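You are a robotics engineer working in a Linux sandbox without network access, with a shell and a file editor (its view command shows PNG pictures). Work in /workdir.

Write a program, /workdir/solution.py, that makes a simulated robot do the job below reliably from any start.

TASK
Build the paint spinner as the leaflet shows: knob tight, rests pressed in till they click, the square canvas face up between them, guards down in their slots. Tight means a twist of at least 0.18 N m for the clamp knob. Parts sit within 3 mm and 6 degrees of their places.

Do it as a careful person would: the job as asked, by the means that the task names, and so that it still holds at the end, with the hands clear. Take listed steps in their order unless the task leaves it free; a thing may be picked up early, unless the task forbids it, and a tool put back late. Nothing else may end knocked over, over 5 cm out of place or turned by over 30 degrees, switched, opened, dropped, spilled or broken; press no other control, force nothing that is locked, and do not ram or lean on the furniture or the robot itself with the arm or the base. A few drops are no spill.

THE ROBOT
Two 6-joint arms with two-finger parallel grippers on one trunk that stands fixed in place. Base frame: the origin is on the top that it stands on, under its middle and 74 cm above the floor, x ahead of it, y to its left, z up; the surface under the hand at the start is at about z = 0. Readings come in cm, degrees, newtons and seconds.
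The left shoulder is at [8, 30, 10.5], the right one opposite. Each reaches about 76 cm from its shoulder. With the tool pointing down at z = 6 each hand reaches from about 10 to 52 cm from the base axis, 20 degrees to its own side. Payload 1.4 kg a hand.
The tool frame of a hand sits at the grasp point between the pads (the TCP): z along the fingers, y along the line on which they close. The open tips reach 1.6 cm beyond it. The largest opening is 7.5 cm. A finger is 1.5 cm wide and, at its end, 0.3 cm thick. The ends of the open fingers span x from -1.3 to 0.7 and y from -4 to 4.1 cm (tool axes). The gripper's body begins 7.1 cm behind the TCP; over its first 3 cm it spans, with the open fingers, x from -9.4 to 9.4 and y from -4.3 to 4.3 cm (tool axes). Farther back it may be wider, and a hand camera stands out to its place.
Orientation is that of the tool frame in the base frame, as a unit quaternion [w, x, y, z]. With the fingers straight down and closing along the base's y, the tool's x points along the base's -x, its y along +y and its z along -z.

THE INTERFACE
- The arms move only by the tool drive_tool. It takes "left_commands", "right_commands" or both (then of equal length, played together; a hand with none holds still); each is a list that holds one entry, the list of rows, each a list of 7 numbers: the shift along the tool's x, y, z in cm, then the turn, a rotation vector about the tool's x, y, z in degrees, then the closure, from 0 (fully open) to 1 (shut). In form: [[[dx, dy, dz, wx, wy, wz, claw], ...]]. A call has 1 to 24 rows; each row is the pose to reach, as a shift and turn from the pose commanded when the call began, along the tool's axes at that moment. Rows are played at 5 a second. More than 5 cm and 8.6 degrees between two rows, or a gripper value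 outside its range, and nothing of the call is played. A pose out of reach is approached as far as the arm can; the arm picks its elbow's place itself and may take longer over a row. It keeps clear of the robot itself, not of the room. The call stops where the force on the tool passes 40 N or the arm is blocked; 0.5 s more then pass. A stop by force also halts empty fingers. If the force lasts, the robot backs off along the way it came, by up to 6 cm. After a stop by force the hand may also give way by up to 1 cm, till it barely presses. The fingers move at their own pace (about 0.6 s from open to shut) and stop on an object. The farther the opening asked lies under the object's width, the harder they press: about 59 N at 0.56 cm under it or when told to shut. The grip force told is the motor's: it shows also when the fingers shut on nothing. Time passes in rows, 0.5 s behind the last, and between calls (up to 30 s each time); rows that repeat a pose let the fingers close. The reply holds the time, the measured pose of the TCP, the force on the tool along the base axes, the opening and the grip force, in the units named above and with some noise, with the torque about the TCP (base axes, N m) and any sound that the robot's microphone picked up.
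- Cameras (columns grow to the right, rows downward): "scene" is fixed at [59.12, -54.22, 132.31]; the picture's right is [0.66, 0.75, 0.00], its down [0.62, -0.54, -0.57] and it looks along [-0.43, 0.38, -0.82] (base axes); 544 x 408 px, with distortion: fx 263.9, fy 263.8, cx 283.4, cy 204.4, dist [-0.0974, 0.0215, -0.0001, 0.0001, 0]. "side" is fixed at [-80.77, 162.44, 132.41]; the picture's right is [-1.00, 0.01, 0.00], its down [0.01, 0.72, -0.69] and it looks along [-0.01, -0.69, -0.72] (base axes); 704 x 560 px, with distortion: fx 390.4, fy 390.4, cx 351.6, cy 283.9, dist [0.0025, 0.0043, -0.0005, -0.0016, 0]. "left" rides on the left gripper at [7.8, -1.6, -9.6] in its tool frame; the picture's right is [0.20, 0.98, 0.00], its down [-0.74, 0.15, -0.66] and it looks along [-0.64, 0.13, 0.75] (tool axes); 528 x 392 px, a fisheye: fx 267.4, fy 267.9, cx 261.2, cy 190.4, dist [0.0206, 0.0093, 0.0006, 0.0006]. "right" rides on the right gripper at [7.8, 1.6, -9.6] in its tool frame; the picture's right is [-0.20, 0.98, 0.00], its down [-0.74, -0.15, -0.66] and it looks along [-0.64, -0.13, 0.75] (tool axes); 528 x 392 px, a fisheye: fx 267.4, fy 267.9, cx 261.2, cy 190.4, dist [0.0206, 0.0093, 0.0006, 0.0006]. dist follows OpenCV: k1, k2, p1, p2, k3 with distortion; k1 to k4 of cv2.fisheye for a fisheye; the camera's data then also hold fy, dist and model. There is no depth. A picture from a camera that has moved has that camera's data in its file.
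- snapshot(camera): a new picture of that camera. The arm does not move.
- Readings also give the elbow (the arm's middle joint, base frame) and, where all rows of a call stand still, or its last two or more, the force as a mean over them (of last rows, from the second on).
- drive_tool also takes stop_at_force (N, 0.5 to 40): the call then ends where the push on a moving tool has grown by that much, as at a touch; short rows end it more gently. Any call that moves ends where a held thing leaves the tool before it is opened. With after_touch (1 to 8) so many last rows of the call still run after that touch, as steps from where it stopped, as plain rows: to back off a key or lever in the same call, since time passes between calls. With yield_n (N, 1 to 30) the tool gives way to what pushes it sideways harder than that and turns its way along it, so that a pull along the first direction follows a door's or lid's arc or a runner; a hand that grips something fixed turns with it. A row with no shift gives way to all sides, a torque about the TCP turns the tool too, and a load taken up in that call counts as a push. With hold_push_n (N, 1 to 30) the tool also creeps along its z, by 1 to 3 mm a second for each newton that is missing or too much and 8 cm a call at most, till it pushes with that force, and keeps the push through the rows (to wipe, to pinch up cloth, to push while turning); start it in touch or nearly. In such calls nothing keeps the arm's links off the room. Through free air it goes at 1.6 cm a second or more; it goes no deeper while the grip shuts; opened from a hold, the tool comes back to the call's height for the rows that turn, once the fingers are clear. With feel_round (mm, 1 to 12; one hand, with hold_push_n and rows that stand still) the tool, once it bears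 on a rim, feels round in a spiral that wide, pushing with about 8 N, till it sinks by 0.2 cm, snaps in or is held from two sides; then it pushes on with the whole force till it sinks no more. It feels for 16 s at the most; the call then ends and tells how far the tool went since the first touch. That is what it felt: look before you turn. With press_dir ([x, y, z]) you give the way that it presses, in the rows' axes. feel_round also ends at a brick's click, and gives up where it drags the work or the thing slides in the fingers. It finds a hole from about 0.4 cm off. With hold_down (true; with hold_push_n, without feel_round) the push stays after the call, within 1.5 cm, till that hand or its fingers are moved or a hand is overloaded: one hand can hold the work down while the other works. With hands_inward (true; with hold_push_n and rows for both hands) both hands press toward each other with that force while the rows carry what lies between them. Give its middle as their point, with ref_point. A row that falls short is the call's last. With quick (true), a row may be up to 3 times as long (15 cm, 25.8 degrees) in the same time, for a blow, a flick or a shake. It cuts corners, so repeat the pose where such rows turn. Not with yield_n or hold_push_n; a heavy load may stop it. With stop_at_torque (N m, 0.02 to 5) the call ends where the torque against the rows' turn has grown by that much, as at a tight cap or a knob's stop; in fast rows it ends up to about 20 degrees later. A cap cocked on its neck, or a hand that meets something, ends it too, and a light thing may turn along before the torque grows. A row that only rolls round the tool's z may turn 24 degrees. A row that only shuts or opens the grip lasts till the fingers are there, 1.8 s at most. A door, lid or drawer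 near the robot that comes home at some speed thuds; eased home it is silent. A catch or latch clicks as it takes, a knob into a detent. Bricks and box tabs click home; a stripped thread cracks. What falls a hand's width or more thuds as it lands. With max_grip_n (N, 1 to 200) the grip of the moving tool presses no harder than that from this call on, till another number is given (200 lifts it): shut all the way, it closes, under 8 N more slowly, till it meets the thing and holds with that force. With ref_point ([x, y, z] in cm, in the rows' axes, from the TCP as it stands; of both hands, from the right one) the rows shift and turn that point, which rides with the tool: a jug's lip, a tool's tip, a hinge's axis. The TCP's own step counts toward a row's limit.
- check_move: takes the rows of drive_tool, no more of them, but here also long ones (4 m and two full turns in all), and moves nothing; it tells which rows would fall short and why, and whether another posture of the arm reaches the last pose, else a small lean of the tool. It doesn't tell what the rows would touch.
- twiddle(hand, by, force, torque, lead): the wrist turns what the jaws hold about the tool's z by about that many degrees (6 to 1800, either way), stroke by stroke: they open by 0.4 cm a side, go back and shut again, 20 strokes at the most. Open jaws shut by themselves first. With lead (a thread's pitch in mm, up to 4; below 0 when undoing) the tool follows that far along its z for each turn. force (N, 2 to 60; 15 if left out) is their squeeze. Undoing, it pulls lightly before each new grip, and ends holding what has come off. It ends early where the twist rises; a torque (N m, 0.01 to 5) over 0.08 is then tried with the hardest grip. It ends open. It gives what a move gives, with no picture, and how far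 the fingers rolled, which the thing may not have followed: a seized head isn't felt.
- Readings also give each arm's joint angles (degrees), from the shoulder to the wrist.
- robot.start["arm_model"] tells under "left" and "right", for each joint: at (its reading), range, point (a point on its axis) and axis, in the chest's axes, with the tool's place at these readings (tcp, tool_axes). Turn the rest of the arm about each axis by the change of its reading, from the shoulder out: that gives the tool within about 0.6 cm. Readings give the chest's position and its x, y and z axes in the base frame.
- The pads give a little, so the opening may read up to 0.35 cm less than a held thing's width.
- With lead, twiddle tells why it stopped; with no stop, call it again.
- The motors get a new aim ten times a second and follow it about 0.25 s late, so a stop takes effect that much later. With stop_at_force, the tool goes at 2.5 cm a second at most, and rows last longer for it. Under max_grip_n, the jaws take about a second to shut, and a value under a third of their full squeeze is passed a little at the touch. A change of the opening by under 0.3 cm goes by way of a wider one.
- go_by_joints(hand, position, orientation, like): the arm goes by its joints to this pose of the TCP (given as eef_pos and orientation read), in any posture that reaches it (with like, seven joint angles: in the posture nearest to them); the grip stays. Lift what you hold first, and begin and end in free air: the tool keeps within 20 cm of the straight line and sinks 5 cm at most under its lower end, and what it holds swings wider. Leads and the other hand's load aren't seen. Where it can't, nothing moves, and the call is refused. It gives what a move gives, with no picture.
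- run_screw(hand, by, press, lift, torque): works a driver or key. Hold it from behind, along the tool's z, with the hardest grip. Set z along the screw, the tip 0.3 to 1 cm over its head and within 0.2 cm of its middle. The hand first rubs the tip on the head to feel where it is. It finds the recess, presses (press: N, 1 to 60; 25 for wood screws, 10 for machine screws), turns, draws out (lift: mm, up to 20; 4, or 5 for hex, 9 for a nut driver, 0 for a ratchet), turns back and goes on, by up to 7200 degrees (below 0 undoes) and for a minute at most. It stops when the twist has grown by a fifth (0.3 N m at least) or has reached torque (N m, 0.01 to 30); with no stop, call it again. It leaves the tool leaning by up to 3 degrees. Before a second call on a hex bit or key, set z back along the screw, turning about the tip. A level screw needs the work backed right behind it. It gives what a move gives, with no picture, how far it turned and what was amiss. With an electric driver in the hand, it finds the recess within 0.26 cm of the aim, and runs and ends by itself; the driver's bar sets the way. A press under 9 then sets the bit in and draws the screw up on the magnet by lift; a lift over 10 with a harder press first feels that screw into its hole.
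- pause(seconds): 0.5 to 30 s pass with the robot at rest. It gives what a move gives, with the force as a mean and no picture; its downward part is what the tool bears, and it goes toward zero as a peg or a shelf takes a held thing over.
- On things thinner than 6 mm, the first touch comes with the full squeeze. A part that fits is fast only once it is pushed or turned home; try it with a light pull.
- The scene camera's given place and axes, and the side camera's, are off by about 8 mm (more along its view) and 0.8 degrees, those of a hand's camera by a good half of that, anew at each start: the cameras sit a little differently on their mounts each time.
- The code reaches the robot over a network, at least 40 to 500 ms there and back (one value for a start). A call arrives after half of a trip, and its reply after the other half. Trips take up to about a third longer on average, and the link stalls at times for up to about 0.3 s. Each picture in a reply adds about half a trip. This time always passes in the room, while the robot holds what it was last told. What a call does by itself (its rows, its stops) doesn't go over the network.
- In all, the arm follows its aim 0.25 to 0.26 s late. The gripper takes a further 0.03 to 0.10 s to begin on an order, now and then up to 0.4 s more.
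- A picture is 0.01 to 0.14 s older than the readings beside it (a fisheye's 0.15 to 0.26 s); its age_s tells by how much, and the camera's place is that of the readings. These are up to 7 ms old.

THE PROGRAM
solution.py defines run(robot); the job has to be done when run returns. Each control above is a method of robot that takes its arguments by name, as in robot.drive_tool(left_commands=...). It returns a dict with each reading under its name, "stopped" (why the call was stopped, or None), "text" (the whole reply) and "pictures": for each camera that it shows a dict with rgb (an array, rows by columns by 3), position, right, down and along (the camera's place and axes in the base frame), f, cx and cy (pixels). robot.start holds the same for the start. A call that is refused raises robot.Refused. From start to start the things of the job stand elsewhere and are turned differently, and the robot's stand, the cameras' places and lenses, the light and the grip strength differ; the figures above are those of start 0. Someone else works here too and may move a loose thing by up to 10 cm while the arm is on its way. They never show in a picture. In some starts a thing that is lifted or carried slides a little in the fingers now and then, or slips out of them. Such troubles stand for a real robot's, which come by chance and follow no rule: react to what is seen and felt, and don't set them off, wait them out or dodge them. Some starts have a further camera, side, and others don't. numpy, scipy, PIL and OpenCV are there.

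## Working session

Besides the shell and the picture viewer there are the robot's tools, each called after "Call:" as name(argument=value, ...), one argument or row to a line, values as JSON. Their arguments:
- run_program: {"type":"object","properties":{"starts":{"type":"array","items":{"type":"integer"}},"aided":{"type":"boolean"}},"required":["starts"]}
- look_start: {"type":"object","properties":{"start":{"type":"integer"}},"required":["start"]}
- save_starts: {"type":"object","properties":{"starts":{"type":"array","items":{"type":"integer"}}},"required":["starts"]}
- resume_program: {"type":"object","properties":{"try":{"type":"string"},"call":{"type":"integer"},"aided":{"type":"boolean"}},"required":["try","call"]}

Start 0 reads:
time: 0.0
left_eef_pos: [39.96, 29.67, 13.5]
left_orientation: [0.003, -0.004, 1.0, -0.004]
left_wrist_force: [-0.3, -0.7, -0.2]
left_wrist_torque: [-0.01, -0.02, -0.01]
left_grip_width: 7.49
left_gripper_force: 0.0
left_joint angles: [0.2, 25.0, 0.0, 71.7, 82.9, 89.5, 0.7]
left_elbow: [19.1, 29.91, 34.39]
right_eef_pos: [15.71, -53.68, 13.11]
right_orientation: [-0.005, 0.005, 1.0, 0.002]
right_wrist_force: [0.3, -0.2, 0.3]
right_wrist_torque: [0.04, 0.01, -0.03]
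right_grip_width: 7.49
right_gripper_force: 0.1
right_joint angles: [-59.0, 1.3, 0.0, 102.1, 77.1, 90.4, -58.4]
right_elbow: [7.31, -32.2, 36.89]
chest position: [0.0, 0.01, 10.49]
chest axes: [[1.0, 0.0, 0.0], [0.0, 1.0, 0.0], [0.0, 0.0, 1.0]]
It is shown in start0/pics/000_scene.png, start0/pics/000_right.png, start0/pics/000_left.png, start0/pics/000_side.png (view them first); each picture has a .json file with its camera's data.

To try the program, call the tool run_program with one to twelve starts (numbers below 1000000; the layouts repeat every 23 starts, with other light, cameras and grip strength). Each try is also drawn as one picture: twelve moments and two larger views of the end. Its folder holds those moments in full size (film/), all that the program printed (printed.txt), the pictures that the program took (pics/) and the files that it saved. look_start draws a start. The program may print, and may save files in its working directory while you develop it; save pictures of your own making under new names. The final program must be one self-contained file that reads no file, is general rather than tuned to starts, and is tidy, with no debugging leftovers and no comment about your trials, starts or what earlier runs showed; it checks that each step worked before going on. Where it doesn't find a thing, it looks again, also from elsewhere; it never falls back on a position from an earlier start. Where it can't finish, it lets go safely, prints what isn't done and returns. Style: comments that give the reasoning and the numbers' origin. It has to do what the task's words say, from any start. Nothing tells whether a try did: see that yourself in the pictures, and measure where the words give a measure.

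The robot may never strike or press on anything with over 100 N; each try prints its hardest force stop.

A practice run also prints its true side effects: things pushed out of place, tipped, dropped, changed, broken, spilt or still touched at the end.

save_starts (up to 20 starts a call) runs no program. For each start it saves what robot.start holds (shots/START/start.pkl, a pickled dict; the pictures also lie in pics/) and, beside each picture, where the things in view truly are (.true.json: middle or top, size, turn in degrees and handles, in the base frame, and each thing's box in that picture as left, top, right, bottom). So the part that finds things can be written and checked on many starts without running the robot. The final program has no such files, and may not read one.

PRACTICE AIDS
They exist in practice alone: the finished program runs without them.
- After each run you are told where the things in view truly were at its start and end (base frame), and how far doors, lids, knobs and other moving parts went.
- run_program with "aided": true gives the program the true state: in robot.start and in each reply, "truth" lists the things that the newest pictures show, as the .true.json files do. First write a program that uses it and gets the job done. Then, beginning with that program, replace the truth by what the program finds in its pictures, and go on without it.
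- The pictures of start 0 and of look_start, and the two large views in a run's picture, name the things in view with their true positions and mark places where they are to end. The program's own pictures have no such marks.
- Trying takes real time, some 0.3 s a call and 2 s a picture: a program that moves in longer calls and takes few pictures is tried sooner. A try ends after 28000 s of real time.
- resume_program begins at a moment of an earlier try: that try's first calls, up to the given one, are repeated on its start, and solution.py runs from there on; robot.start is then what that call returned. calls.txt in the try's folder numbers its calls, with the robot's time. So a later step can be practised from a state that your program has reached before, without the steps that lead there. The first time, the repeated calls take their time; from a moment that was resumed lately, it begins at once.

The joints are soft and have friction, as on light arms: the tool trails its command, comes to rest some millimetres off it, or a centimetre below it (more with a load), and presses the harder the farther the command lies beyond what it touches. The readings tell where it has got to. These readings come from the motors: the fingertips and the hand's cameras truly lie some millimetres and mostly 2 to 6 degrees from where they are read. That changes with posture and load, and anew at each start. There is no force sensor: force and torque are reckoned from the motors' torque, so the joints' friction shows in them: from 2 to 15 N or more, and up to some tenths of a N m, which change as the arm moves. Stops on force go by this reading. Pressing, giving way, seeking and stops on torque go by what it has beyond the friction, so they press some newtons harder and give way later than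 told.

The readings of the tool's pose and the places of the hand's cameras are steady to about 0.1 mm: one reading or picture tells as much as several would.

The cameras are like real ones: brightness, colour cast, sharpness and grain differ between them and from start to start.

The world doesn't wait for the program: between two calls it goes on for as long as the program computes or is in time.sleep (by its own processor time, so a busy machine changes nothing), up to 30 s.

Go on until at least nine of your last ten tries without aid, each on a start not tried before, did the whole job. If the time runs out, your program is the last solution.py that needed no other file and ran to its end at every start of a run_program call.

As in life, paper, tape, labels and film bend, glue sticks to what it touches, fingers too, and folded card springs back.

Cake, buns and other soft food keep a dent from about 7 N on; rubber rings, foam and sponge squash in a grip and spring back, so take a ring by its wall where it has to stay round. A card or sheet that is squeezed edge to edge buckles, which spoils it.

```bash
cd /workdir; ls -laR . | head -100; cat start0/pics/*.json; nproc; free -g; python3 -c "import cv2, numpy, scipy; print(cv2.__version__, numpy.__version__, scipy.__version__)"
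```

```text
.:
total 16
drwxr-xr-x  4 agent agent 4096 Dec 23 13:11 .
drwxr-xr-x 22 root  root  4096 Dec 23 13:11 ..
drwxr-xr-x  2 agent agent 4096 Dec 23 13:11 pics
drwxr-xr-x  3 agent agent 4096 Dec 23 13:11 start0

./pics:
total 8
drwxr-xr-x 2 agent agent 4096 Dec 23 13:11 .
drwxr-xr-x 4 agent agent 4096 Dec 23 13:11 ..

./start0:
total 12
drwxr-xr-x 3 agent agent 4096 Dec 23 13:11 .
drwxr-xr-x 4 agent agent 4096 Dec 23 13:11 ..
drwxr-xr-x 2 agent agent 4096 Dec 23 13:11 pics

./start0/pics:
total 1520
drwxr-xr-x 2 agent agent   4096 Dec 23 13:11 .
drwxr-xr-x 3 agent agent   4096 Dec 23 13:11 ..
-rw-r--r-- 1 agent agent    269 Jan  1  1970 000_left.json
-rw-r--r-- 1 agent agent 287667 Jan  1  1970 000_left.png
-rw-r--r-- 1 agent agent    269 Jan  1  1970 000_right.json
-rw-r--r-- 1 agent agent 317157 Jan  1  1970 000_right.png
-rw-r--r-- 1 agent agent    273 Jan  1  1970 000_scene.json
-rw-r--r-- 1 agent agent 384090 Jan  1  1970 000_scene.png
-rw-r--r-- 1 agent agent    276 Jan  1  1970 000_side.json
-rw-r--r-- 1 agent agent 535399 Jan  1  1970 000_side.png
{"position": [31.99, 28.08, 23.0], "right": [-0.2116, 0.9773, -0.0119], "down": [0.732, 0.1666, 0.6606], "along": [0.6476, 0.1311, -0.7506], "f": 267.4, "cx": 261.2, "cy": 190.4, "fy": 267.9, "dist": [0.0206, 0.0093, 0.0006, 0.0006], "model": "fisheye", "age_s": 0.198}{"position": [8.06, -52.04, 22.8], "right": [0.2138, 0.9769, 0.0002], "down": [0.7428, -0.1626, 0.6496], "along": [0.6345, -0.1387, -0.7603], "f": 267.4, "cx": 261.2, "cy": 190.4, "fy": 267.9, "dist": [0.0206, 0.0093, 0.0006, 0.0006], "model": "fisheye", "age_s": 0.19}{"position": [59.12, -54.22, 132.31], "right": [0.6596, 0.7517, 0.0], "down": [0.6179, -0.5422, -0.5694], "along": [-0.428, 0.3756, -0.822], "f": 263.9, "cx": 283.4, "cy": 204.4, "fy":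 263.8, "dist": [-0.0974, 0.0215, -0.0001, 0.0001, 0], "model": "radial", "age_s": 0.089}{"position": [-80.77, 162.44, 132.41], "right": [-0.9999, 0.0101, 0.0], "down": [0.0073, 0.7198, -0.6941], "along": [-0.007, -0.6941, -0.7199], "f": 390.4, "cx": 351.6, "cy": 283.9, "fy": 390.4, "dist": [0.0025, 0.0043, -0.0005, -0.0016, 0], "model": "radial", "age_s": 0.077}2
               total        used        free      shared  buff/cache   available
Mem:               3           0           3           0           0           3
Swap:              0           0           0
4.12.0 2.3.5 1.16.1
```

View /workdir/start0/pics/000_scene.png

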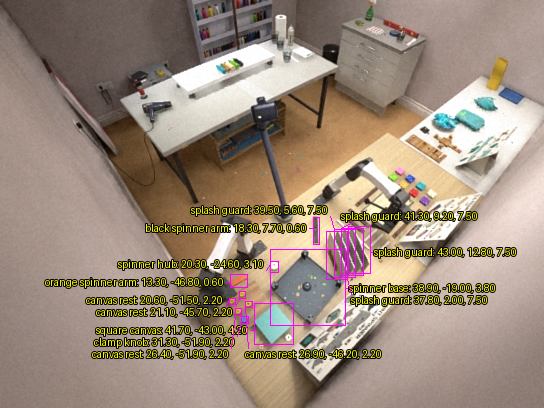

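View /workdir/start0/pics/000_right.png

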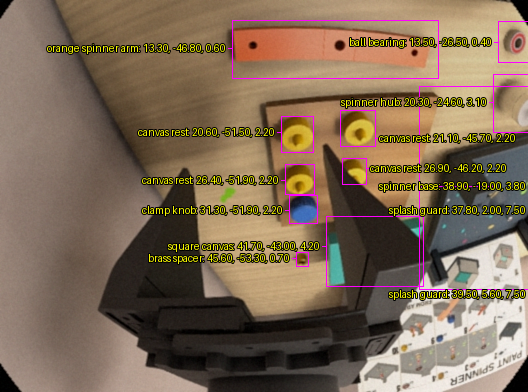

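View /workdir/start0/pics/000_left.png

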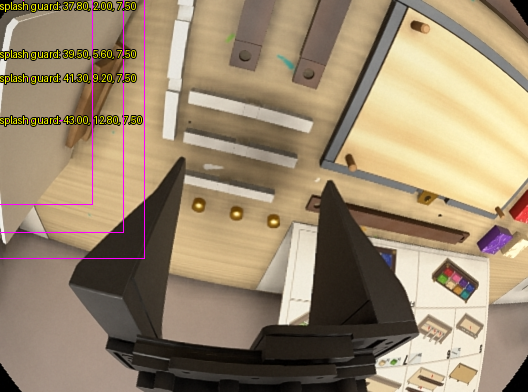

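View /workdir/start0/pics/000_side.png

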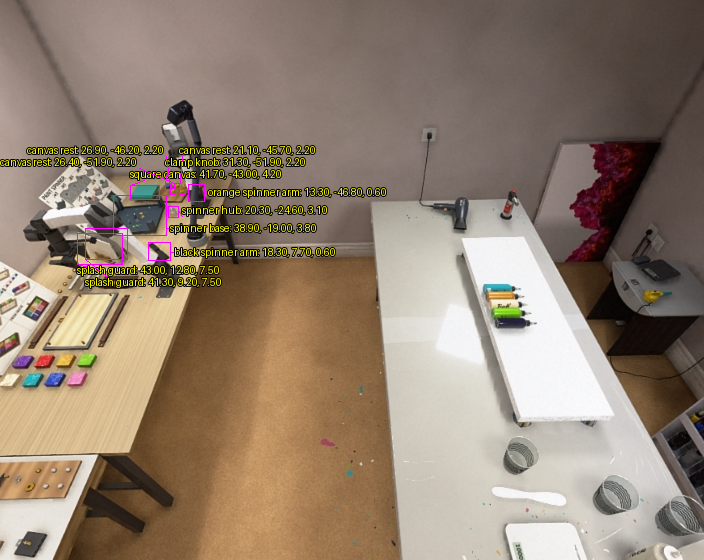

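Call:
save_starts(
  starts=[0,1,2,3,4,5,6,7,8,9,10,11],
)

```text
shots/0: start.pkl, pics/000_scene.true.json, pics/000_right.true.json, pics/000_left.true.json, pics/000_side.true.json
shots/1: start.pkl, pics/000_scene.true.json, pics/000_right.true.json, pics/000_left.true.json, pics/000_side.true.json
shots/2: start.pkl, pics/000_scene.true.json, pics/000_right.true.json, pics/000_left.true.json, pics/000_side.true.json
shots/3: start.pkl, pics/000_scene.true.json, pics/000_right.true.json, pics/000_left.true.json, pics/000_side.true.json
shots/4: start.pkl, pics/000_scene.true.json, pics/000_right.true.json, pics/000_left.true.json, pics/000_side.true.json
shots/5: start.pkl, pics/000_scene.true.json, pics/000_right.true.json, pics/000_left.true.json, pics/000_side.true.json
shots/6: start.pkl, pics/000_scene.true.json, pics/000_right.true.json, pics/000_left.true.json, pics/000_side.true.json
shots/7: start.pkl, pics/000_scene.true.json, pics/000_right.true.json, pics/000_left.true.json, pics/000_side.true.json
shots/8: start.pkl, pics/000_scene.true.json, pics/000_right.true.json, pics/000_left.true.json, pics/000_side.true.json
shots/9: start.pkl, pics/000_scene.true.json, pics/000_right.true.json, pics/000_left.true.json, pics/000_side.true.json
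shots/10: start.pkl, pics/000_scene.true.json, pics/000_right.true.json, pics/000_left.true.json, pics/000_side.true.json
shots/11: start.pkl, pics/000_scene.true.json, pics/000_right.true.json, pics/000_left.true.json, pics/000_side.true.json
```

```bash
cd /workdir; ls -R shots/0; cat shots/0/pics/000_scene.true.json; echo; cat shots/0/pics/000_right.true.json; echo; python3 -c "
import pickle
d=pickle.load(open('shots/0/start.pkl','rb'))
for k,v in d.items():
    if k=='pictures':
        for c,p in v.items():
            print(c,{a:(b if a!='rgb' else b.shape) for a,b in p.items()})
    else: print(k,':',v)
"
```

```text
shots/0:
pics
start.pkl

shots/0/pics:
000_left.json
000_left.png
000_left.true.json
000_right.json
000_right.png
000_right.true.json
000_scene.json
000_scene.png
000_scene.true.json
000_side.json
000_side.png
000_side.true.json
{"time_s": 0.0, "things": [{"name": "spinner base", "centre": [38.9, -19.0, 3.8], "size": [25.6, 25.6, 7.5], "yaw": -84.0, "tilt": 0, "foot_top_z": [0.0, 7.5], "box": [270, 249, 345, 325]}, {"name": "ball bearing", "centre": [13.5, -26.5, 0.4], "size": [2.6, 2.6, 0.8], "yaw": 88.0, "tilt": 0, "foot_top_z": [0.0, 0.8]}, {"name": "brass spacer", "centre": [45.6, -53.3, 0.7], "size": [1.8, 1.8, 1.4], "yaw": -131.0, "tilt": 0, "foot_top_z": [0.0, 1.4]}, {"name": "spinner hub", "centre": [20.3, -24.6, 3.1], "size": [4.0, 4.0, 6.2], "yaw": 92.0, "tilt": 0, "foot_top_z": [0.0, 6.2], "box": [270, 261, 278, 272]}, {"name": "black spinner arm", "centre": [18.3, 7.7, 0.6], "size": [16.8, 2.6, 1.2], "yaw": -43.0, "tilt": 0, "foot_top_z": [0.0, 1.2], "box": [313, 217, 319, 244]}, {"name": "orange spinner arm", "centre": [13.3, -46.8, 0.6], "size": [16.8, 2.6, 1.2], "yaw": -100.0, "tilt": 0, "foot_top_z": [0.0, 1.2], "box": [230, 274, 247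, 287]}, {"name": "square canvas", "centre": [41.7, -43.0, 4.2], "size": [12.7, 12.7, 1.8], "yaw": -90.0, "tilt": 0, "foot_top_z": [3.3, 5.1], "box": [254, 303, 293, 344]}, {"name": "splash guard", "centre": [43.0, 12.8, 7.5], "size": [21.6, 0.4, 13.0], "yaw": -26.0, "tilt": 0, "foot_top_z": [1.0, 14.0], "box": [348, 226, 370, 273]}, {"name": "splash guard", "centre": [41.3, 9.2, 7.5], "size": [21.6, 0.4, 13.0], "yaw": -26.0, "tilt": 0, "foot_top_z": [1.0, 14.0], "box": [341, 228, 363, 275]}, {"name": "splash guard", "centre": [39.5, 5.6, 7.5], "size": [21.6, 0.4, 13.0], "yaw": -26.0, "tilt": 0, "foot_top_z": [1.0, 14.0], "box": [334, 229, 355, 277]}, {"name": "splash guard", "centre": [37.8, 2.0, 7.5], "size": [21.6, 0.4, 13.0], "yaw": -26.0, "tilt": 0, "foot_top_z": [1.0, 14.0], "box": [326, 231, 347, 279]}, {"name": "clamp knob", "centre": [31.3, -51.9, 2.2], "size": [3.2, 3.2, 1.9], "yaw": -152.0, "tilt": 0, "foot_top_z": [1.2, 3.1], "box": [241, 316, 248, 323]}, {"name": "canvas rest", "centre": [21.1, -45.7, 2.2], "size": [2.8, 2.8, 3.7], "yaw": 86.0, "tilt": 0, "foot_top_z": [0.3, 4.0], "box": [239, 291, 245, 298]}, {"name": "canvas rest", "centre": [26.9, -46.2, 2.2], "size": [2.8, 2.8, 3.7], "yaw": 86.0, "tilt": 0, "foot_top_z": [0.3, 4.0], "box": [245, 301, 252, 307]}, {"name": "canvas rest", "centre": [20.6, -51.5, 2.2], "size": [2.8, 2.8, 3.7], "yaw": 86.0, "tilt": 0, "foot_top_z": [0.3, 4.0], "box": [229, 298, 235, 304]}, {"name": "canvas rest", "centre": [26.4, -51.9, 2.2], "size": [2.8, 2.8, 3.7], "yaw": 86.0, "tilt": 0, "foot_top_z": [0.3, 4.0], "box": [235, 308, 241, 315]}]}
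{"time_s": 0.0, "things": [{"name": "spinner base", "centre": [38.9, -19.0, 3.8], "size": [25.6, 25.6, 7.5], "yaw": -84.0, "tilt": 0, "foot_top_z": [0.0, 7.5], "box": [419, 86, 574, 289]}, {"name": "ball bearing", "centre": [13.5, -26.5, 0.4], "size": [2.6, 2.6, 0.8], "yaw": 88.0, "tilt": 0, "foot_top_z": [0.0, 0.8], "box": [498, 21, 532, 62]}, {"name": "brass spacer", "centre": [45.6, -53.3, 0.7], "size": [1.8, 1.8, 1.4], "yaw": -131.0, "tilt": 0, "foot_top_z": [0.0, 1.4], "box": [296, 252, 308, 266]}, {"name": "spinner hub", "centre": [20.3, -24.6, 3.1], "size": [4.0, 4.0, 6.2], "yaw": 92.0, "tilt": 0, "foot_top_z": [0.0, 6.2], "box": [493, 74, 548, 132]}, {"name": "black spinner arm", "centre": [18.3, 7.7, 0.6], "size": [16.8, 2.6, 1.2], "yaw": -43.0, "tilt": 0, "foot_top_z": [0.0, 1.2]}, {"name": "orange spinner arm", "centre": [13.3, -46.8, 0.6], "size": [16.8, 2.6, 1.2], "yaw": -100.0, "tilt": 0, "foot_top_z": [0.0, 1.2], "box": [232, 20, 438, 78]}, {"name": "square canvas", "centre": [41.7, -43.0, 4.2], "size": [12.7, 12.7, 1.8], "yaw": -90.0, "tilt": 0, "foot_top_z": [3.3, 5.1], "box": [326, 216, 423, 286]}, {"name": "splash guard", "centre": [43.0, 12.8, 7.5], "size": [21.6, 0.4, 13.0], "yaw": -26.0, "tilt": 0, "foot_top_z": [1.0, 14.0]}, {"name": "splash guard", "centre": [41.3, 9.2, 7.5], "size": [21.6, 0.4, 13.0], "yaw": -26.0, "tilt": 0, "foot_top_z": [1.0, 14.0]}, {"name": "splash guard", "centre": [39.5, 5.6, 7.5], "size": [21.6, 0.4, 13.0], "yaw": -26.0, "tilt": 0, "foot_top_z": [1.0, 14.0], "box": [570, 260, 573, 265]}, {"name": "splash guard", "centre": [37.8, 2.0, 7.5], "size": [21.6, 0.4, 13.0], "yaw": -26.0, "tilt": 0, "foot_top_z": [1.0, 14.0], "box": [528, 186, 578, 276]}, {"name": "clamp knob", "centre": [31.3, -51.9, 2.2], "size": [3.2, 3.2, 1.9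], "yaw": -152.0, "tilt": 0, "foot_top_z": [1.2, 3.1], "box": [289, 195, 317, 223]}, {"name": "canvas rest", "centre": [21.1, -45.7, 2.2], "size": [2.8, 2.8, 3.7], "yaw": 86.0, "tilt": 0, "foot_top_z": [0.3, 4.0], "box": [340, 110, 375, 146]}, {"name": "canvas rest", "centre": [26.9, -46.2, 2.2], "size": [2.8, 2.8, 3.7], "yaw": 86.0, "tilt": 0, "foot_top_z": [0.3, 4.0], "box": [342, 158, 366, 184]}, {"name": "canvas rest", "centre": [20.6, -51.5, 2.2], "size": [2.8, 2.8, 3.7], "yaw": 86.0, "tilt": 0, "foot_top_z": [0.3, 4.0], "box": [281, 116, 313, 152]}, {"name": "canvas rest", "centre": [26.4, -51.9, 2.2], "size": [2.8, 2.8, 3.7], "yaw": 86.0, "tilt": 0, "foot_top_z": [0.3, 4.0], "box": [285, 164, 314, 194]}]}
stopped : None
text : time: 0.0
left_eef_pos: [39.96, 29.67, 13.5]
left_orientation: [0.003, -0.004, 1.0, -0.004]
left_wrist_force: [-0.3, -0.7, -0.2]
left_wrist_torque: [-0.01, -0.02, -0.01]
left_grip_width: 7.49
left_gripper_force: 0.0
left_joint angles: [0.2, 25.0, 0.0, 71.7, 82.9, 89.5, 0.7]
left_elbow: [19.1, 29.91, 34.39]
right_eef_pos: [15.71, -53.68, 13.11]
right_orientation: [-0.005, 0.005, 1.0, 0.002]
right_wrist_force: [0.3, -0.2, 0.3]
right_wrist_torque: [0.04, 0.01, -0.03]
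right_grip_width: 7.49
right_gripper_force: 0.1
right_joint angles: [-59.0, 1.3, 0.0, 102.1, 77.1, 90.4, -58.4]
right_elbow: [7.31, -32.2, 36.89]
chest position: [0.0, 0.01, 10.49]
chest axes: [[1.0, 0.0, 0.0], [0.0, 1.0, 0.0], [0.0, 0.0, 1.0]]
time : 0.0
left_eef_pos : [39.96, 29.67, 13.5]
left_orientation : [0.003, -0.004, 1.0, -0.004]
left_wrist_force : [-0.3, -0.7, -0.2]
left_wrist_torque : [-0.01, -0.02, -0.01]
left_grip_width : 7.49
left_gripper_force : 0.0
left_joint angles : [0.2, 25.0, 0.0, 71.7, 82.9, 89.5, 0.7]
left_elbow : [19.1, 29.91, 34.39]
right_eef_pos : [15.71, -53.68, 13.11]
right_orientation : [-0.005, 0.005, 1.0, 0.002]
right_wrist_force : [0.3, -0.2, 0.3]
right_wrist_torque : [0.04, 0.01, -0.03]
right_grip_width : 7.49
right_gripper_force : 0.1
right_joint angles : [-59.0, 1.3, 0.0, 102.1, 77.1, 90.4, -58.4]
right_elbow : [7.31, -32.2, 36.89]
chest position : [0.0, 0.01, 10.49]
chest axes : [[1.0, 0.0, 0.0], [0.0, 1.0, 0.0], [0.0, 0.0, 1.0]]
scene {'position': array([ 59.12, -54.22, 132.31]), 'right': array([0.6596, 0.7517, 0.    ]), 'down': array([ 0.6179, -0.5422, -0.5694]), 'along': array([-0.428 ,  0.3756, -0.822 ]), 'f': 263.9, 'cx': 283.4, 'cy': 204.4, 'fy': 263.8, 'dist': array([-0.0974,  0.0215, -0.0001,  0.0001,  0.    ]), 'model': 'radial', 'age_s': 0.089, 'rgb': (408, 544, 3)}
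right {'position': array([  8.06, -52.04,  22.8 ]), 'right': array([2.138e-01, 9.769e-01, 2.000e-04]), 'down': array([ 0.7428, -0.1626,  0.6496]), 'along': array([ 0.6345, -0.1387, -0.7603]), 'f': 267.4, 'cx': 261.2, 'cy': 190.4, 'fy': 267.9, 'dist': array([0.0206, 0.0093, 0.0006, 0.0006]), 'model': 'fisheye', 'age_s': 0.19, 'rgb': (392, 528, 3)}
left {'position': array([31.99, 28.08, 23.  ]), 'right': array([-0.2116,  0.9773, -0.0119]), 'down': array([0.732 , 0.1666, 0.6606]), 'along': array([ 0.6476,  0.1311, -0.7506]), 'f': 267.4, 'cx': 261.2, 'cy': 190.4, 'fy': 267.9, 'dist': array([0.0206, 0.0093, 0.0006, 0.0006]), 'model': 'fisheye', 'age_s': 0.198, 'rgb': (392, 528, 3)}
side {'position': array([-80.77, 162.44, 132.41]), 'right': array([-0.9999,  0.0101,  0.    ]), 'down': array([ 0.0073,  0.7198, -0.6941]), 'along': array([-0.007 , -0.6941, -0.7199]), 'f': 390.4, 'cx': 351.6, 'cy': 283.9, 'fy': 390.4, 'dist': array([ 0.0025,  0.0043, -0.0005, -0.0016,  0.    ]), 'model': 'radial', 'age_s': 0.077, 'rgb': (560, 704, 3)}
arm_model : {'left': {'at': [0.21, 24.97, 0.0, 71.71, 82.9, 89.47, 0.74], 'range': [[-148.0, 173.0], [-88.0, 118.0], [0.0, 0.0], [2.0, 175.0], [-88.0, 88.0], [2.0, 178.0], [-118.0, 118.0]], 'point': [[6.0, 30.0, -4.09], [8.0, 29.99, 0.0], [8.0, 29.99, 0.0], [19.14, 29.95, 23.94], [44.18, 29.86, 27.05], [48.18, 29.84, 19.68], [44.26, 29.83, 16.12]], 'axis': [[0.0, 0.0, -1.0], [0.0037, 1.0, 0.0], [0.0, 0.0, 0.0], [0.0037, 1.0, 0.0], [0.0037, 1.0, 0.0], [1.0, -0.0037, 0.0074], [-0.0074, 0.0092, 0.9999]], 'slides': [False, False, False, False, False, False, False], 'tcp': [39.95, 29.66, 2.99], 'tool_axes': [[-0.9999, -0.0092, -0.0073], [-0.0091, 0.9999, -0.0093], [0.0074, -0.0092, -0.9999]]}, 'right': {'at': [-58.99, 1.27, 0.0, 102.06, 77.12, 90.39, -58.36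], 'range': [[-148.0, 173.0], [-88.0, 118.0], [0.0, 0.0], [2.0, 175.0], [-88.0, 88.0], [2.0, 178.0], [-118.0, 118.0]], 'point': [[6.0, -30.0, -4.09], [7.03, -31.71, 0.0], [7.03, -31.71, 0.0], [7.33, -32.21, 26.4], [20.33, -53.83, 26.59], [22.33, -57.17, 19.16], [20.26, -53.77, 15.66]], 'axis': [[0.0, 0.0, 1.0], [0.8571, 0.5152, 0.0], [0.0, 0.0, 0.0], [0.8571, 0.5152, 0.0], [0.8571, 0.5152, 0.0], [-0.5152, 0.8571, 0.0079], [-0.0099, 0.0033, -0.9999]], 'slides': [False, False, False, False, False, False, False], 'tcp': [15.73, -53.68, 2.6], 'tool_axes': [[-0.9999, 0.011, 0.01], [0.011, 0.9999, 0.0032], [-0.0099, 0.0033, -0.9999]]}}
```

Call:
save_starts(
  starts=[12,13,14,15,16,17,18,19,20,21,22],
)

```text
shots/12: start.pkl, pics/000_scene.true.json, pics/000_right.true.json, pics/000_left.true.json, pics/000_side.true.json
shots/13: start.pkl, pics/000_scene.true.json, pics/000_right.true.json, pics/000_left.true.json, pics/000_side.true.json
shots/14: start.pkl, pics/000_scene.true.json, pics/000_right.true.json, pics/000_left.true.json, pics/000_side.true.json
shots/15: start.pkl, pics/000_scene.true.json, pics/000_right.true.json, pics/000_left.true.json, pics/000_side.true.json
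shots/16: start.pkl, pics/000_scene.true.json, pics/000_right.true.json, pics/000_left.true.json, pics/000_side.true.json
shots/17: start.pkl, pics/000_scene.true.json, pics/000_right.true.json, pics/000_left.true.json, pics/000_side.true.json
shots/18: start.pkl, pics/000_scene.true.json, pics/000_right.true.json, pics/000_left.true.json, pics/000_side.true.json
shots/19: start.pkl, pics/000_scene.true.json, pics/000_right.true.json, pics/000_left.true.json, pics/000_side.true.json
shots/20: start.pkl, pics/000_scene.true.json, pics/000_right.true.json, pics/000_left.true.json, pics/000_side.true.json
shots/21: start.pkl, pics/000_scene.true.json, pics/000_right.true.json, pics/000_left.true.json, pics/000_side.true.json
shots/22: start.pkl, pics/000_scene.true.json, pics/000_right.true.json, pics/000_left.true.json, pics/000_side.true.json
```

```bash
cd /workdir; mkdir -p dev; cat > dev/t1.py <<'E'
import pickle,json,glob,numpy as np,cv2
for s in range(23):
    d=pickle.load(open(f'shots/{s}/start.pkl','rb'))
    th={}
    for f in glob.glob(f'shots/{s}/pics/*.true.json'):
        for t in json.load(open(f))['things']:
            th[(t['name'],tuple(t['centre']))]=t
    print('---',s,d['left_eef_pos'],d['right_eef_pos'],d['chest position'],list(d['pictures']),d['pictures']['scene']['position'],d['pictures']['scene']['rgb'].shape,d['pictures']['scene']['f'],d['pictures']['right']['rgb'].shape,d['pictures']['right']['f'])
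    for k,t in sorted(th.items()):
        print('   ',t['name'],t['centre'],t['size'],t['yaw'],t['tilt'],t['foot_top_z'],{a:b for a,b in t.items() if a not in('name','centre','size','yaw','tilt','foot_top_z','box')})
E
python3 dev/t1.py > dev/t1.txt; head -70 dev/t1.txt; grep -e '---' dev/t1.txt
```

```text
--- 0 [39.96, 29.67, 13.5] [15.71, -53.68, 13.11] [0.0, 0.01, 10.49] ['scene', 'right', 'left', 'side'] [ 59.12 -54.22 132.31] (408, 544, 3) 263.9 (392, 528, 3) 267.4
    ball bearing [13.5, -26.5, 0.4] [2.6, 2.6, 0.8] 88.0 0 [0.0, 0.8] {}
    black spinner arm [18.3, 7.7, 0.6] [16.8, 2.6, 1.2] -43.0 0 [0.0, 1.2] {}
    brass spacer [45.6, -53.3, 0.7] [1.8, 1.8, 1.4] -131.0 0 [0.0, 1.4] {}
    canvas rest [20.6, -51.5, 2.2] [2.8, 2.8, 3.7] 86.0 0 [0.3, 4.0] {}
    canvas rest [21.1, -45.7, 2.2] [2.8, 2.8, 3.7] 86.0 0 [0.3, 4.0] {}
    canvas rest [26.4, -51.9, 2.2] [2.8, 2.8, 3.7] 86.0 0 [0.3, 4.0] {}
    canvas rest [26.9, -46.2, 2.2] [2.8, 2.8, 3.7] 86.0 0 [0.3, 4.0] {}
    clamp knob [31.3, -51.9, 2.2] [3.2, 3.2, 1.9] -152.0 0 [1.2, 3.1] {}
    orange spinner arm [13.3, -46.8, 0.6] [16.8, 2.6, 1.2] -100.0 0 [0.0, 1.2] {}
    spinner base [38.9, -19.0, 3.8] [25.6, 25.6, 7.5] -84.0 0 [0.0, 7.5] {}
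    spinner hub [20.3, -24.6, 3.1] [4.0, 4.0, 6.2] 92.0 0 [0.0, 6.2] {}
    splash guard [37.8, 2.0, 7.5] [21.6, 0.4, 13.0] -26.0 0 [1.0, 14.0] {}
    splash guard [39.5, 5.6, 7.5] [21.6, 0.4, 13.0] -26.0 0 [1.0, 14.0] {}
    splash guard [41.3, 9.2, 7.5] [21.6, 0.4, 13.0] -26.0 0 [1.0, 14.0] {}
    splash guard [43.0, 12.8, 7.5] [21.6, 0.4, 13.0] -26.0 0 [1.0, 14.0] {}
    square canvas [41.7, -43.0, 4.2] [12.7, 12.7, 1.8] -90.0 0 [3.3, 5.1] {}
--- 1 [39.93, 29.68, 12.04] [15.71, -53.7, 13.08] [-0.01, -0.0, 10.5] ['scene', 'right', 'left', 'side'] [-8.19 -1.83 62.86] (408, 544, 3) 269.6 (392, 528, 3) 267.4
    ball bearing [21.5, -56.0, 0.4] [2.6, 2.6, 0.8] 160.0 0 [0.0, 0.8] {}
    ball bearing [31.1, -38.3, 1.6] [2.6, 2.6, 0.8] -1.0 0 [1.2, 2.0] {}
    black spinner arm [11.3, -13.6, 0.6] [16.8, 2.6, 1.2] 86.0 0 [0.0, 1.2] {}
    brass spacer [20.5, -22.7, 0.8] [1.8, 1.8, 1.4] -91.0 90 [-0.3, 2.0] {}
    canvas rest [19.2, -44.1, 2.2] [2.8, 2.8, 3.7] 91.0 0 [0.3, 4.0] {}
    canvas rest [19.2, -38.3, 2.2] [2.8, 2.8, 3.7] 91.0 0 [0.3, 4.0] {}
    canvas rest [25.0, -38.3, 2.2] [2.8, 2.8, 3.7] 91.0 0 [0.3, 4.0] {}
    clamp knob [31.4, -44.0, 2.2] [3.2, 3.2, 1.9] 91.0 0 [1.2, 3.1] {}
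    orange spinner arm [17.1, -18.8, 0.6] [16.8, 2.6, 1.2] -90.0 0 [0.0, 1.2] {}
    spinner base [34.5, -14.0, 3.8] [25.6, 25.6, 7.5] -90.0 0 [0.0, 7.5] {}
    spinner hub [29.7, -54.7, 3.1] [4.0, 4.0, 6.2] -28.0 0 [0.0, 6.2] {}
    splash guard [26.4, 4.1, 7.5] [21.6, 0.4, 13.0] -10.0 0 [1.0, 14.0] {}
    splash guard [27.1, 8.1, 7.5] [21.6, 0.4, 13.0] -10.0 0 [1.0, 14.0] {}
    splash guard [27.8, 12.0, 7.5] [21.6, 0.4, 13.0] -10.0 0 [1.0, 14.0] {}
    splash guard [28.5, 15.9, 7.5] [21.6, 0.4, 13.0] -10.0 0 [1.0, 14.0] {}
    square canvas [41.2, -37.2, 4.2] [12.7, 12.7, 1.8] -89.0 0 [3.3, 5.1] {}
--- 2 [39.93, 29.69, 13.66] [8.66, -64.19, 13.14] [0.01, -0.0, 10.51] ['scene', 'right', 'left', 'side'] [-186.28  137.04  138.54] (408, 544, 3) 332.5 (392, 528, 3) 267.4
    ball bearing [9.4, -42.3, 0.4] [2.6, 2.6, 0.8] -39.0 0 [0.0, 0.8] {}
    ball bearing [13.2, -34.1, 0.4] [2.6, 2.6, 0.8] 171.0 0 [0.0, 0.8] {}
    black spinner arm [17.3, -21.6, 0.6] [16.8, 2.6, 1.2] 80.0 0 [0.0, 1.2] {}
    canvas rest [23.1, -59.8, 2.2] [2.8, 2.8, 3.7] 90.0 0 [0.3, 4.0] {}
    canvas rest [23.1, -54.0, 2.2] [2.8, 2.8, 3.7] 90.0 0 [0.3, 4.0] {}
    canvas rest [28.9, -59.8, 2.2] [2.8, 2.8, 3.7] 90.0 0 [0.3, 4.0] {}
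    canvas rest [28.9, -54.0, 2.2] [2.8, 2.8, 3.7] 90.0 0 [0.3, 4.0] {}
    clamp knob [39.1, -60.5, 1.7] [3.2, 3.2, 1.9] 128.0 36 [-0.4, 3.8] {}
    orange spinner arm [6.6, -59.6, 0.6] [16.8, 2.6, 1.2] -68.0 0 [0.0, 1.2] {}
    spinner base [35.8, -28.0, 3.8] [25.6, 25.6, 7.5] -88.0 0 [0.0, 7.5] {}
    spinner hub [45.9, -63.3, 3.1] [4.0, 4.0, 6.2] -1.0 0 [0.0, 6.2] {}
    splash guard [34.3, -7.1, 7.5] [21.6, 0.4, 13.0] -17.0 0 [1.0, 14.0] {}
    splash guard [35.5, -3.3, 7.5] [21.6, 0.4, 13.0] -17.0 0 [1.0, 14.0] {}
    splash guard [36.7, 0.5, 7.5] [21.6, 0.4, 13.0] -17.0 0 [1.0, 14.0] {}
    splash guard [37.9, 4.4, 7.5] [21.6, 0.4, 13.0] -17.0 0 [1.0, 14.0] {}
    square canvas [46.8, -53.5, 4.2] [12.7, 12.7, 1.8] -90.0 0 [3.3, 5.1] {}
--- 3 [39.99, 29.79, 12.98] [39.95, -29.7, 13.04] [-0.01, -0.0, 10.48] ['scene', 'right', 'left', 'side'] [-8.38 -0.69 62.43] (408, 544, 3) 309.3 (392, 528, 3) 267.4
    ball bearing [17.3, 3.3, 1.2] [2.6, 2.6, 0.8] -94.0 46 [-0.3, 2.7] {}
    ball bearing [30.7, -42.1, 0.4] [2.6, 2.6, 0.8] 88.0 0 [0.0, 0.8] {}
    black spinner arm [15.6, 4.6, 0.6] [16.8, 2.6, 1.2] 91.0 0 [0.0, 1.2] {}
    brass spacer [12.3, 1.3, 0.7] [1.8, 1.8, 1.4] 29.0 0 [0.0, 1.4] {}
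    canvas rest [24.1, -30.4, 2.2] [2.8, 2.8, 3.7] 92.0 0 [0.3, 4.0] {}
    canvas rest [24.3, -36.2, 2.2] [2.8, 2.8, 3.7] 92.0 0 [0.3, 4.0] {}
    canvas rest [29.9, -30.2, 2.2] [2.8, 2.8, 3.7] 92.0 0 [0.3, 4.0] {}
    clamp knob [35.0, -36.3, 2.2] [3.2, 3.2, 1.9] -24.0 0 [1.2, 3.1] {}
    orange spinner arm [23.3, 19.5, 0.6] [16.8, 2.6, 1.2] -86.0 0 [0.0, 1.2] {}
    spinner base [37.9, -5.6, 3.8] [25.6, 25.6, 7.5] -90.0 0 [0.0, 7.5] {}
    spinner hub [14.8, -34.3, 3.1] [4.0, 4.0, 6.2] 111.0 0 [0.0, 6.2] {}
    splash guard [40.4, 14.8, 7.5] [21.6, 0.4, 13.0] -24.0 0 [1.0, 14.0] {}
    splash guard [42.0, 18.4, 7.5] [21.6, 0.4, 13.0] -24.0 0 [1.0, 14.0] {}
    splash guard [43.6, 22.1, 7.5] [21.6, 0.4, 13.0] -24.0 0 [1.0, 14.0] {}
    splash guard [45.2, 25.8, 7.5] [21.6, 0.4, 13.0] -24.0 0 [1.0, 14.0] {}
    square canvas [46.8, -33.0, 4.2] [12.7, 12.7, 1.8] -87.0 0 [3.3, 5.1] {}
--- 4 [42.98, 21.14, 13.46] [39.96, -29.7, 13.09] [-0.01, -0.0, 10.5] ['scene', 'right', 'left', 'side'] [-9.   -1.25 61.88] (408, 544, 3) 254.0 (392, 528, 3) 267.4
    ball bearing [20.6, -21.7, 0.4] [2.6, 2.6, 0.8] 133.0 0 [0.0, 0.8] {}
--- 0 [39.96, 29.67, 13.5] [15.71, -53.68, 13.11] [0.0, 0.01, 10.49] ['scene', 'right', 'left', 'side'] [ 59.12 -54.22 132.31] (408, 544, 3) 263.9 (392, 528, 3) 267.4
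--- 1 [39.93, 29.68, 12.04] [15.71, -53.7, 13.08] [-0.01, -0.0, 10.5] ['scene', 'right', 'left', 'side'] [-8.19 -1.83 62.86] (408, 544, 3) 269.6 (392, 528, 3) 267.4
--- 2 [39.93, 29.69, 13.66] [8.66, -64.19, 13.14] [0.01, -0.0, 10.51] ['scene', 'right', 'left', 'side'] [-186.28  137.04  138.54] (408, 544, 3) 332.5 (392, 528, 3) 267.4
--- 3 [39.99, 29.79, 12.98] [39.95, -29.7, 13.04] [-0.01, -0.0, 10.48] ['scene', 'right', 'left', 'side'] [-8.38 -0.69 62.43] (408, 544, 3) 309.3 (392, 528, 3) 267.4
--- 4 [42.98, 21.14, 13.46] [39.96, -29.7, 13.09] [-0.01, -0.0, 10.5] ['scene', 'right', 'left', 'side'] [-9.   -1.25 61.88] (408, 544, 3) 254.0 (392, 528, 3) 267.4
--- 5 [39.98, 29.71, 13.68] [39.97, -29.71, 13.06] [0.01, 0.01, 10.5] ['scene', 'right', 'left', 'side'] [-8.25 -1.19 62.64] (408, 544, 3) 254.2 (392, 528, 3) 267.4
--- 6 [39.96, 29.68, 12.51] [40.0, -29.65, 10.8] [0.01, -0.01, 10.5] ['scene', 'right', 'left', 'side'] [-114.86  147.85  150.32] (408, 544, 3) 286.6 (392, 528, 3) 267.4
--- 7 [39.94, 29.65, 11.65] [15.73, -53.7, 13.11] [-0.01, 0.0, 10.49] ['scene', 'right', 'left', 'side'] [-138.31  185.73  135.71] (408, 544, 3) 391.7 (392, 528, 3) 267.4
--- 8 [30.79, 29.63, 12.97] [39.94, -29.7, 13.08] [-0.01, -0.02, 10.47] ['scene', 'right', 'left', 'side'] [-8.7  -1.03 62.12] (408, 544, 3) 251.4 (392, 528, 3) 267.4
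--- 9 [30.84, 29.67, 13.86] [39.99, -29.65, 13.08] [0.01, -0.01, 10.5] ['scene', 'right', 'left', 'side'] [-8.31 -0.11 62.46] (408, 544, 3) 309.9 (392, 528, 3) 267.4
--- 10 [38.0, 40.95, 13.28] [39.91, -29.66, 13.25] [0.0, -0.0, 10.49] ['scene', 'right', 'left', 'side'] [-8.82 -0.4  61.95] (408, 544, 3) 250.7 (392, 528, 3) 267.4
--- 11 [39.99, 29.72, 13.45] [39.91, -29.67, 13.07] [-0.01, 0.0, 10.5] ['scene', 'right', 'left', 'side'] [-9.15 -4.33 62.96] (408, 544, 3) 282.6 (392, 528, 3) 267.4
--- 12 [39.91, 29.72, 12.85] [39.94, -29.68, 13.07] [0.01, -0.0, 10.49] ['scene', 'right', 'left', 'side'] [-8.73  0.22 62.03] (408, 544, 3) 305.2 (392, 528, 3) 267.4
--- 13 [39.97, 29.68, 13.03] [39.95, -29.71, 13.08] [0.01, -0.01, 10.5] ['scene', 'right', 'left', 'side'] [ 59.47  70.23 150.03] (408, 544, 3) 292.2 (392, 528, 3) 267.4
--- 14 [39.92, 29.63, 13.52] [39.93, -29.68, 13.09] [-0.0, -0.01, 10.49] ['scene', 'right', 'left', 'side'] [-9.11 -3.46 62.49] (408, 544, 3) 273.5 (392, 528, 3) 267.4
--- 15 [40.0, 29.6, 13.05] [39.95, -29.65, 13.05] [-0.01, 0.02, 10.5] ['scene', 'right', 'left', 'side'] [-8.41 -1.21 62.46] (408, 544, 3) 295.6 (392, 528, 3) 267.4
--- 16 [39.98, 29.66, 11.19] [39.92, -29.7, 13.09] [0.0, 0.02, 10.51] ['scene', 'right', 'left', 'side'] [-8.01 -2.8  63.43] (408, 544, 3) 295.4 (392, 528, 3) 267.4
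--- 17 [39.94, 29.66, 13.03] [39.98, -29.68, 13.06] [-0.0, 0.0, 10.48] ['scene', 'right', 'left', 'side'] [-8.76 -1.65 62.19] (408, 544, 3) 304.4 (392, 528, 3) 267.4
--- 18 [39.97, 29.75, 13.04] [15.77, -53.71, 13.11] [-0.03, 0.0, 10.49] ['scene', 'right', 'left', 'side'] [ 58.52 -19.61 151.  ] (408, 544, 3) 268.1 (392, 528, 3) 267.4
--- 19 [39.93, 29.61, 13.15] [15.7, -53.69, 13.08] [-0.0, -0.0, 10.49] ['scene', 'right', 'left', 'side'] [-110.11  188.66  154.98] (408, 544, 3) 405.4 (392, 528, 3) 267.4
--- 20 [39.91, 29.72, 11.78] [39.94, -29.71, 13.07] [-0.0, -0.01, 10.5] ['scene', 'right', 'left', 'side'] [-92.22 165.09 139.29] (408, 544, 3) 309.4 (392, 528, 3) 267.4
--- 21 [39.92, 29.69, 13.05] [15.74, -53.7, 13.13] [0.01, -0.0, 10.51] ['scene', 'right', 'left', 'side'] [ 58.17 -51.35 140.37] (408, 544, 3) 258.8 (392, 528, 3) 267.4
--- 22 [39.94, 29.72, 13.47] [39.97, -29.68, 13.44] [-0.01, -0.0, 10.5] ['scene', 'right', 'left', 'side'] [-8.61 -0.93 62.2 ] (408, 544, 3) 300.7 (392, 528, 3) 267.4
```

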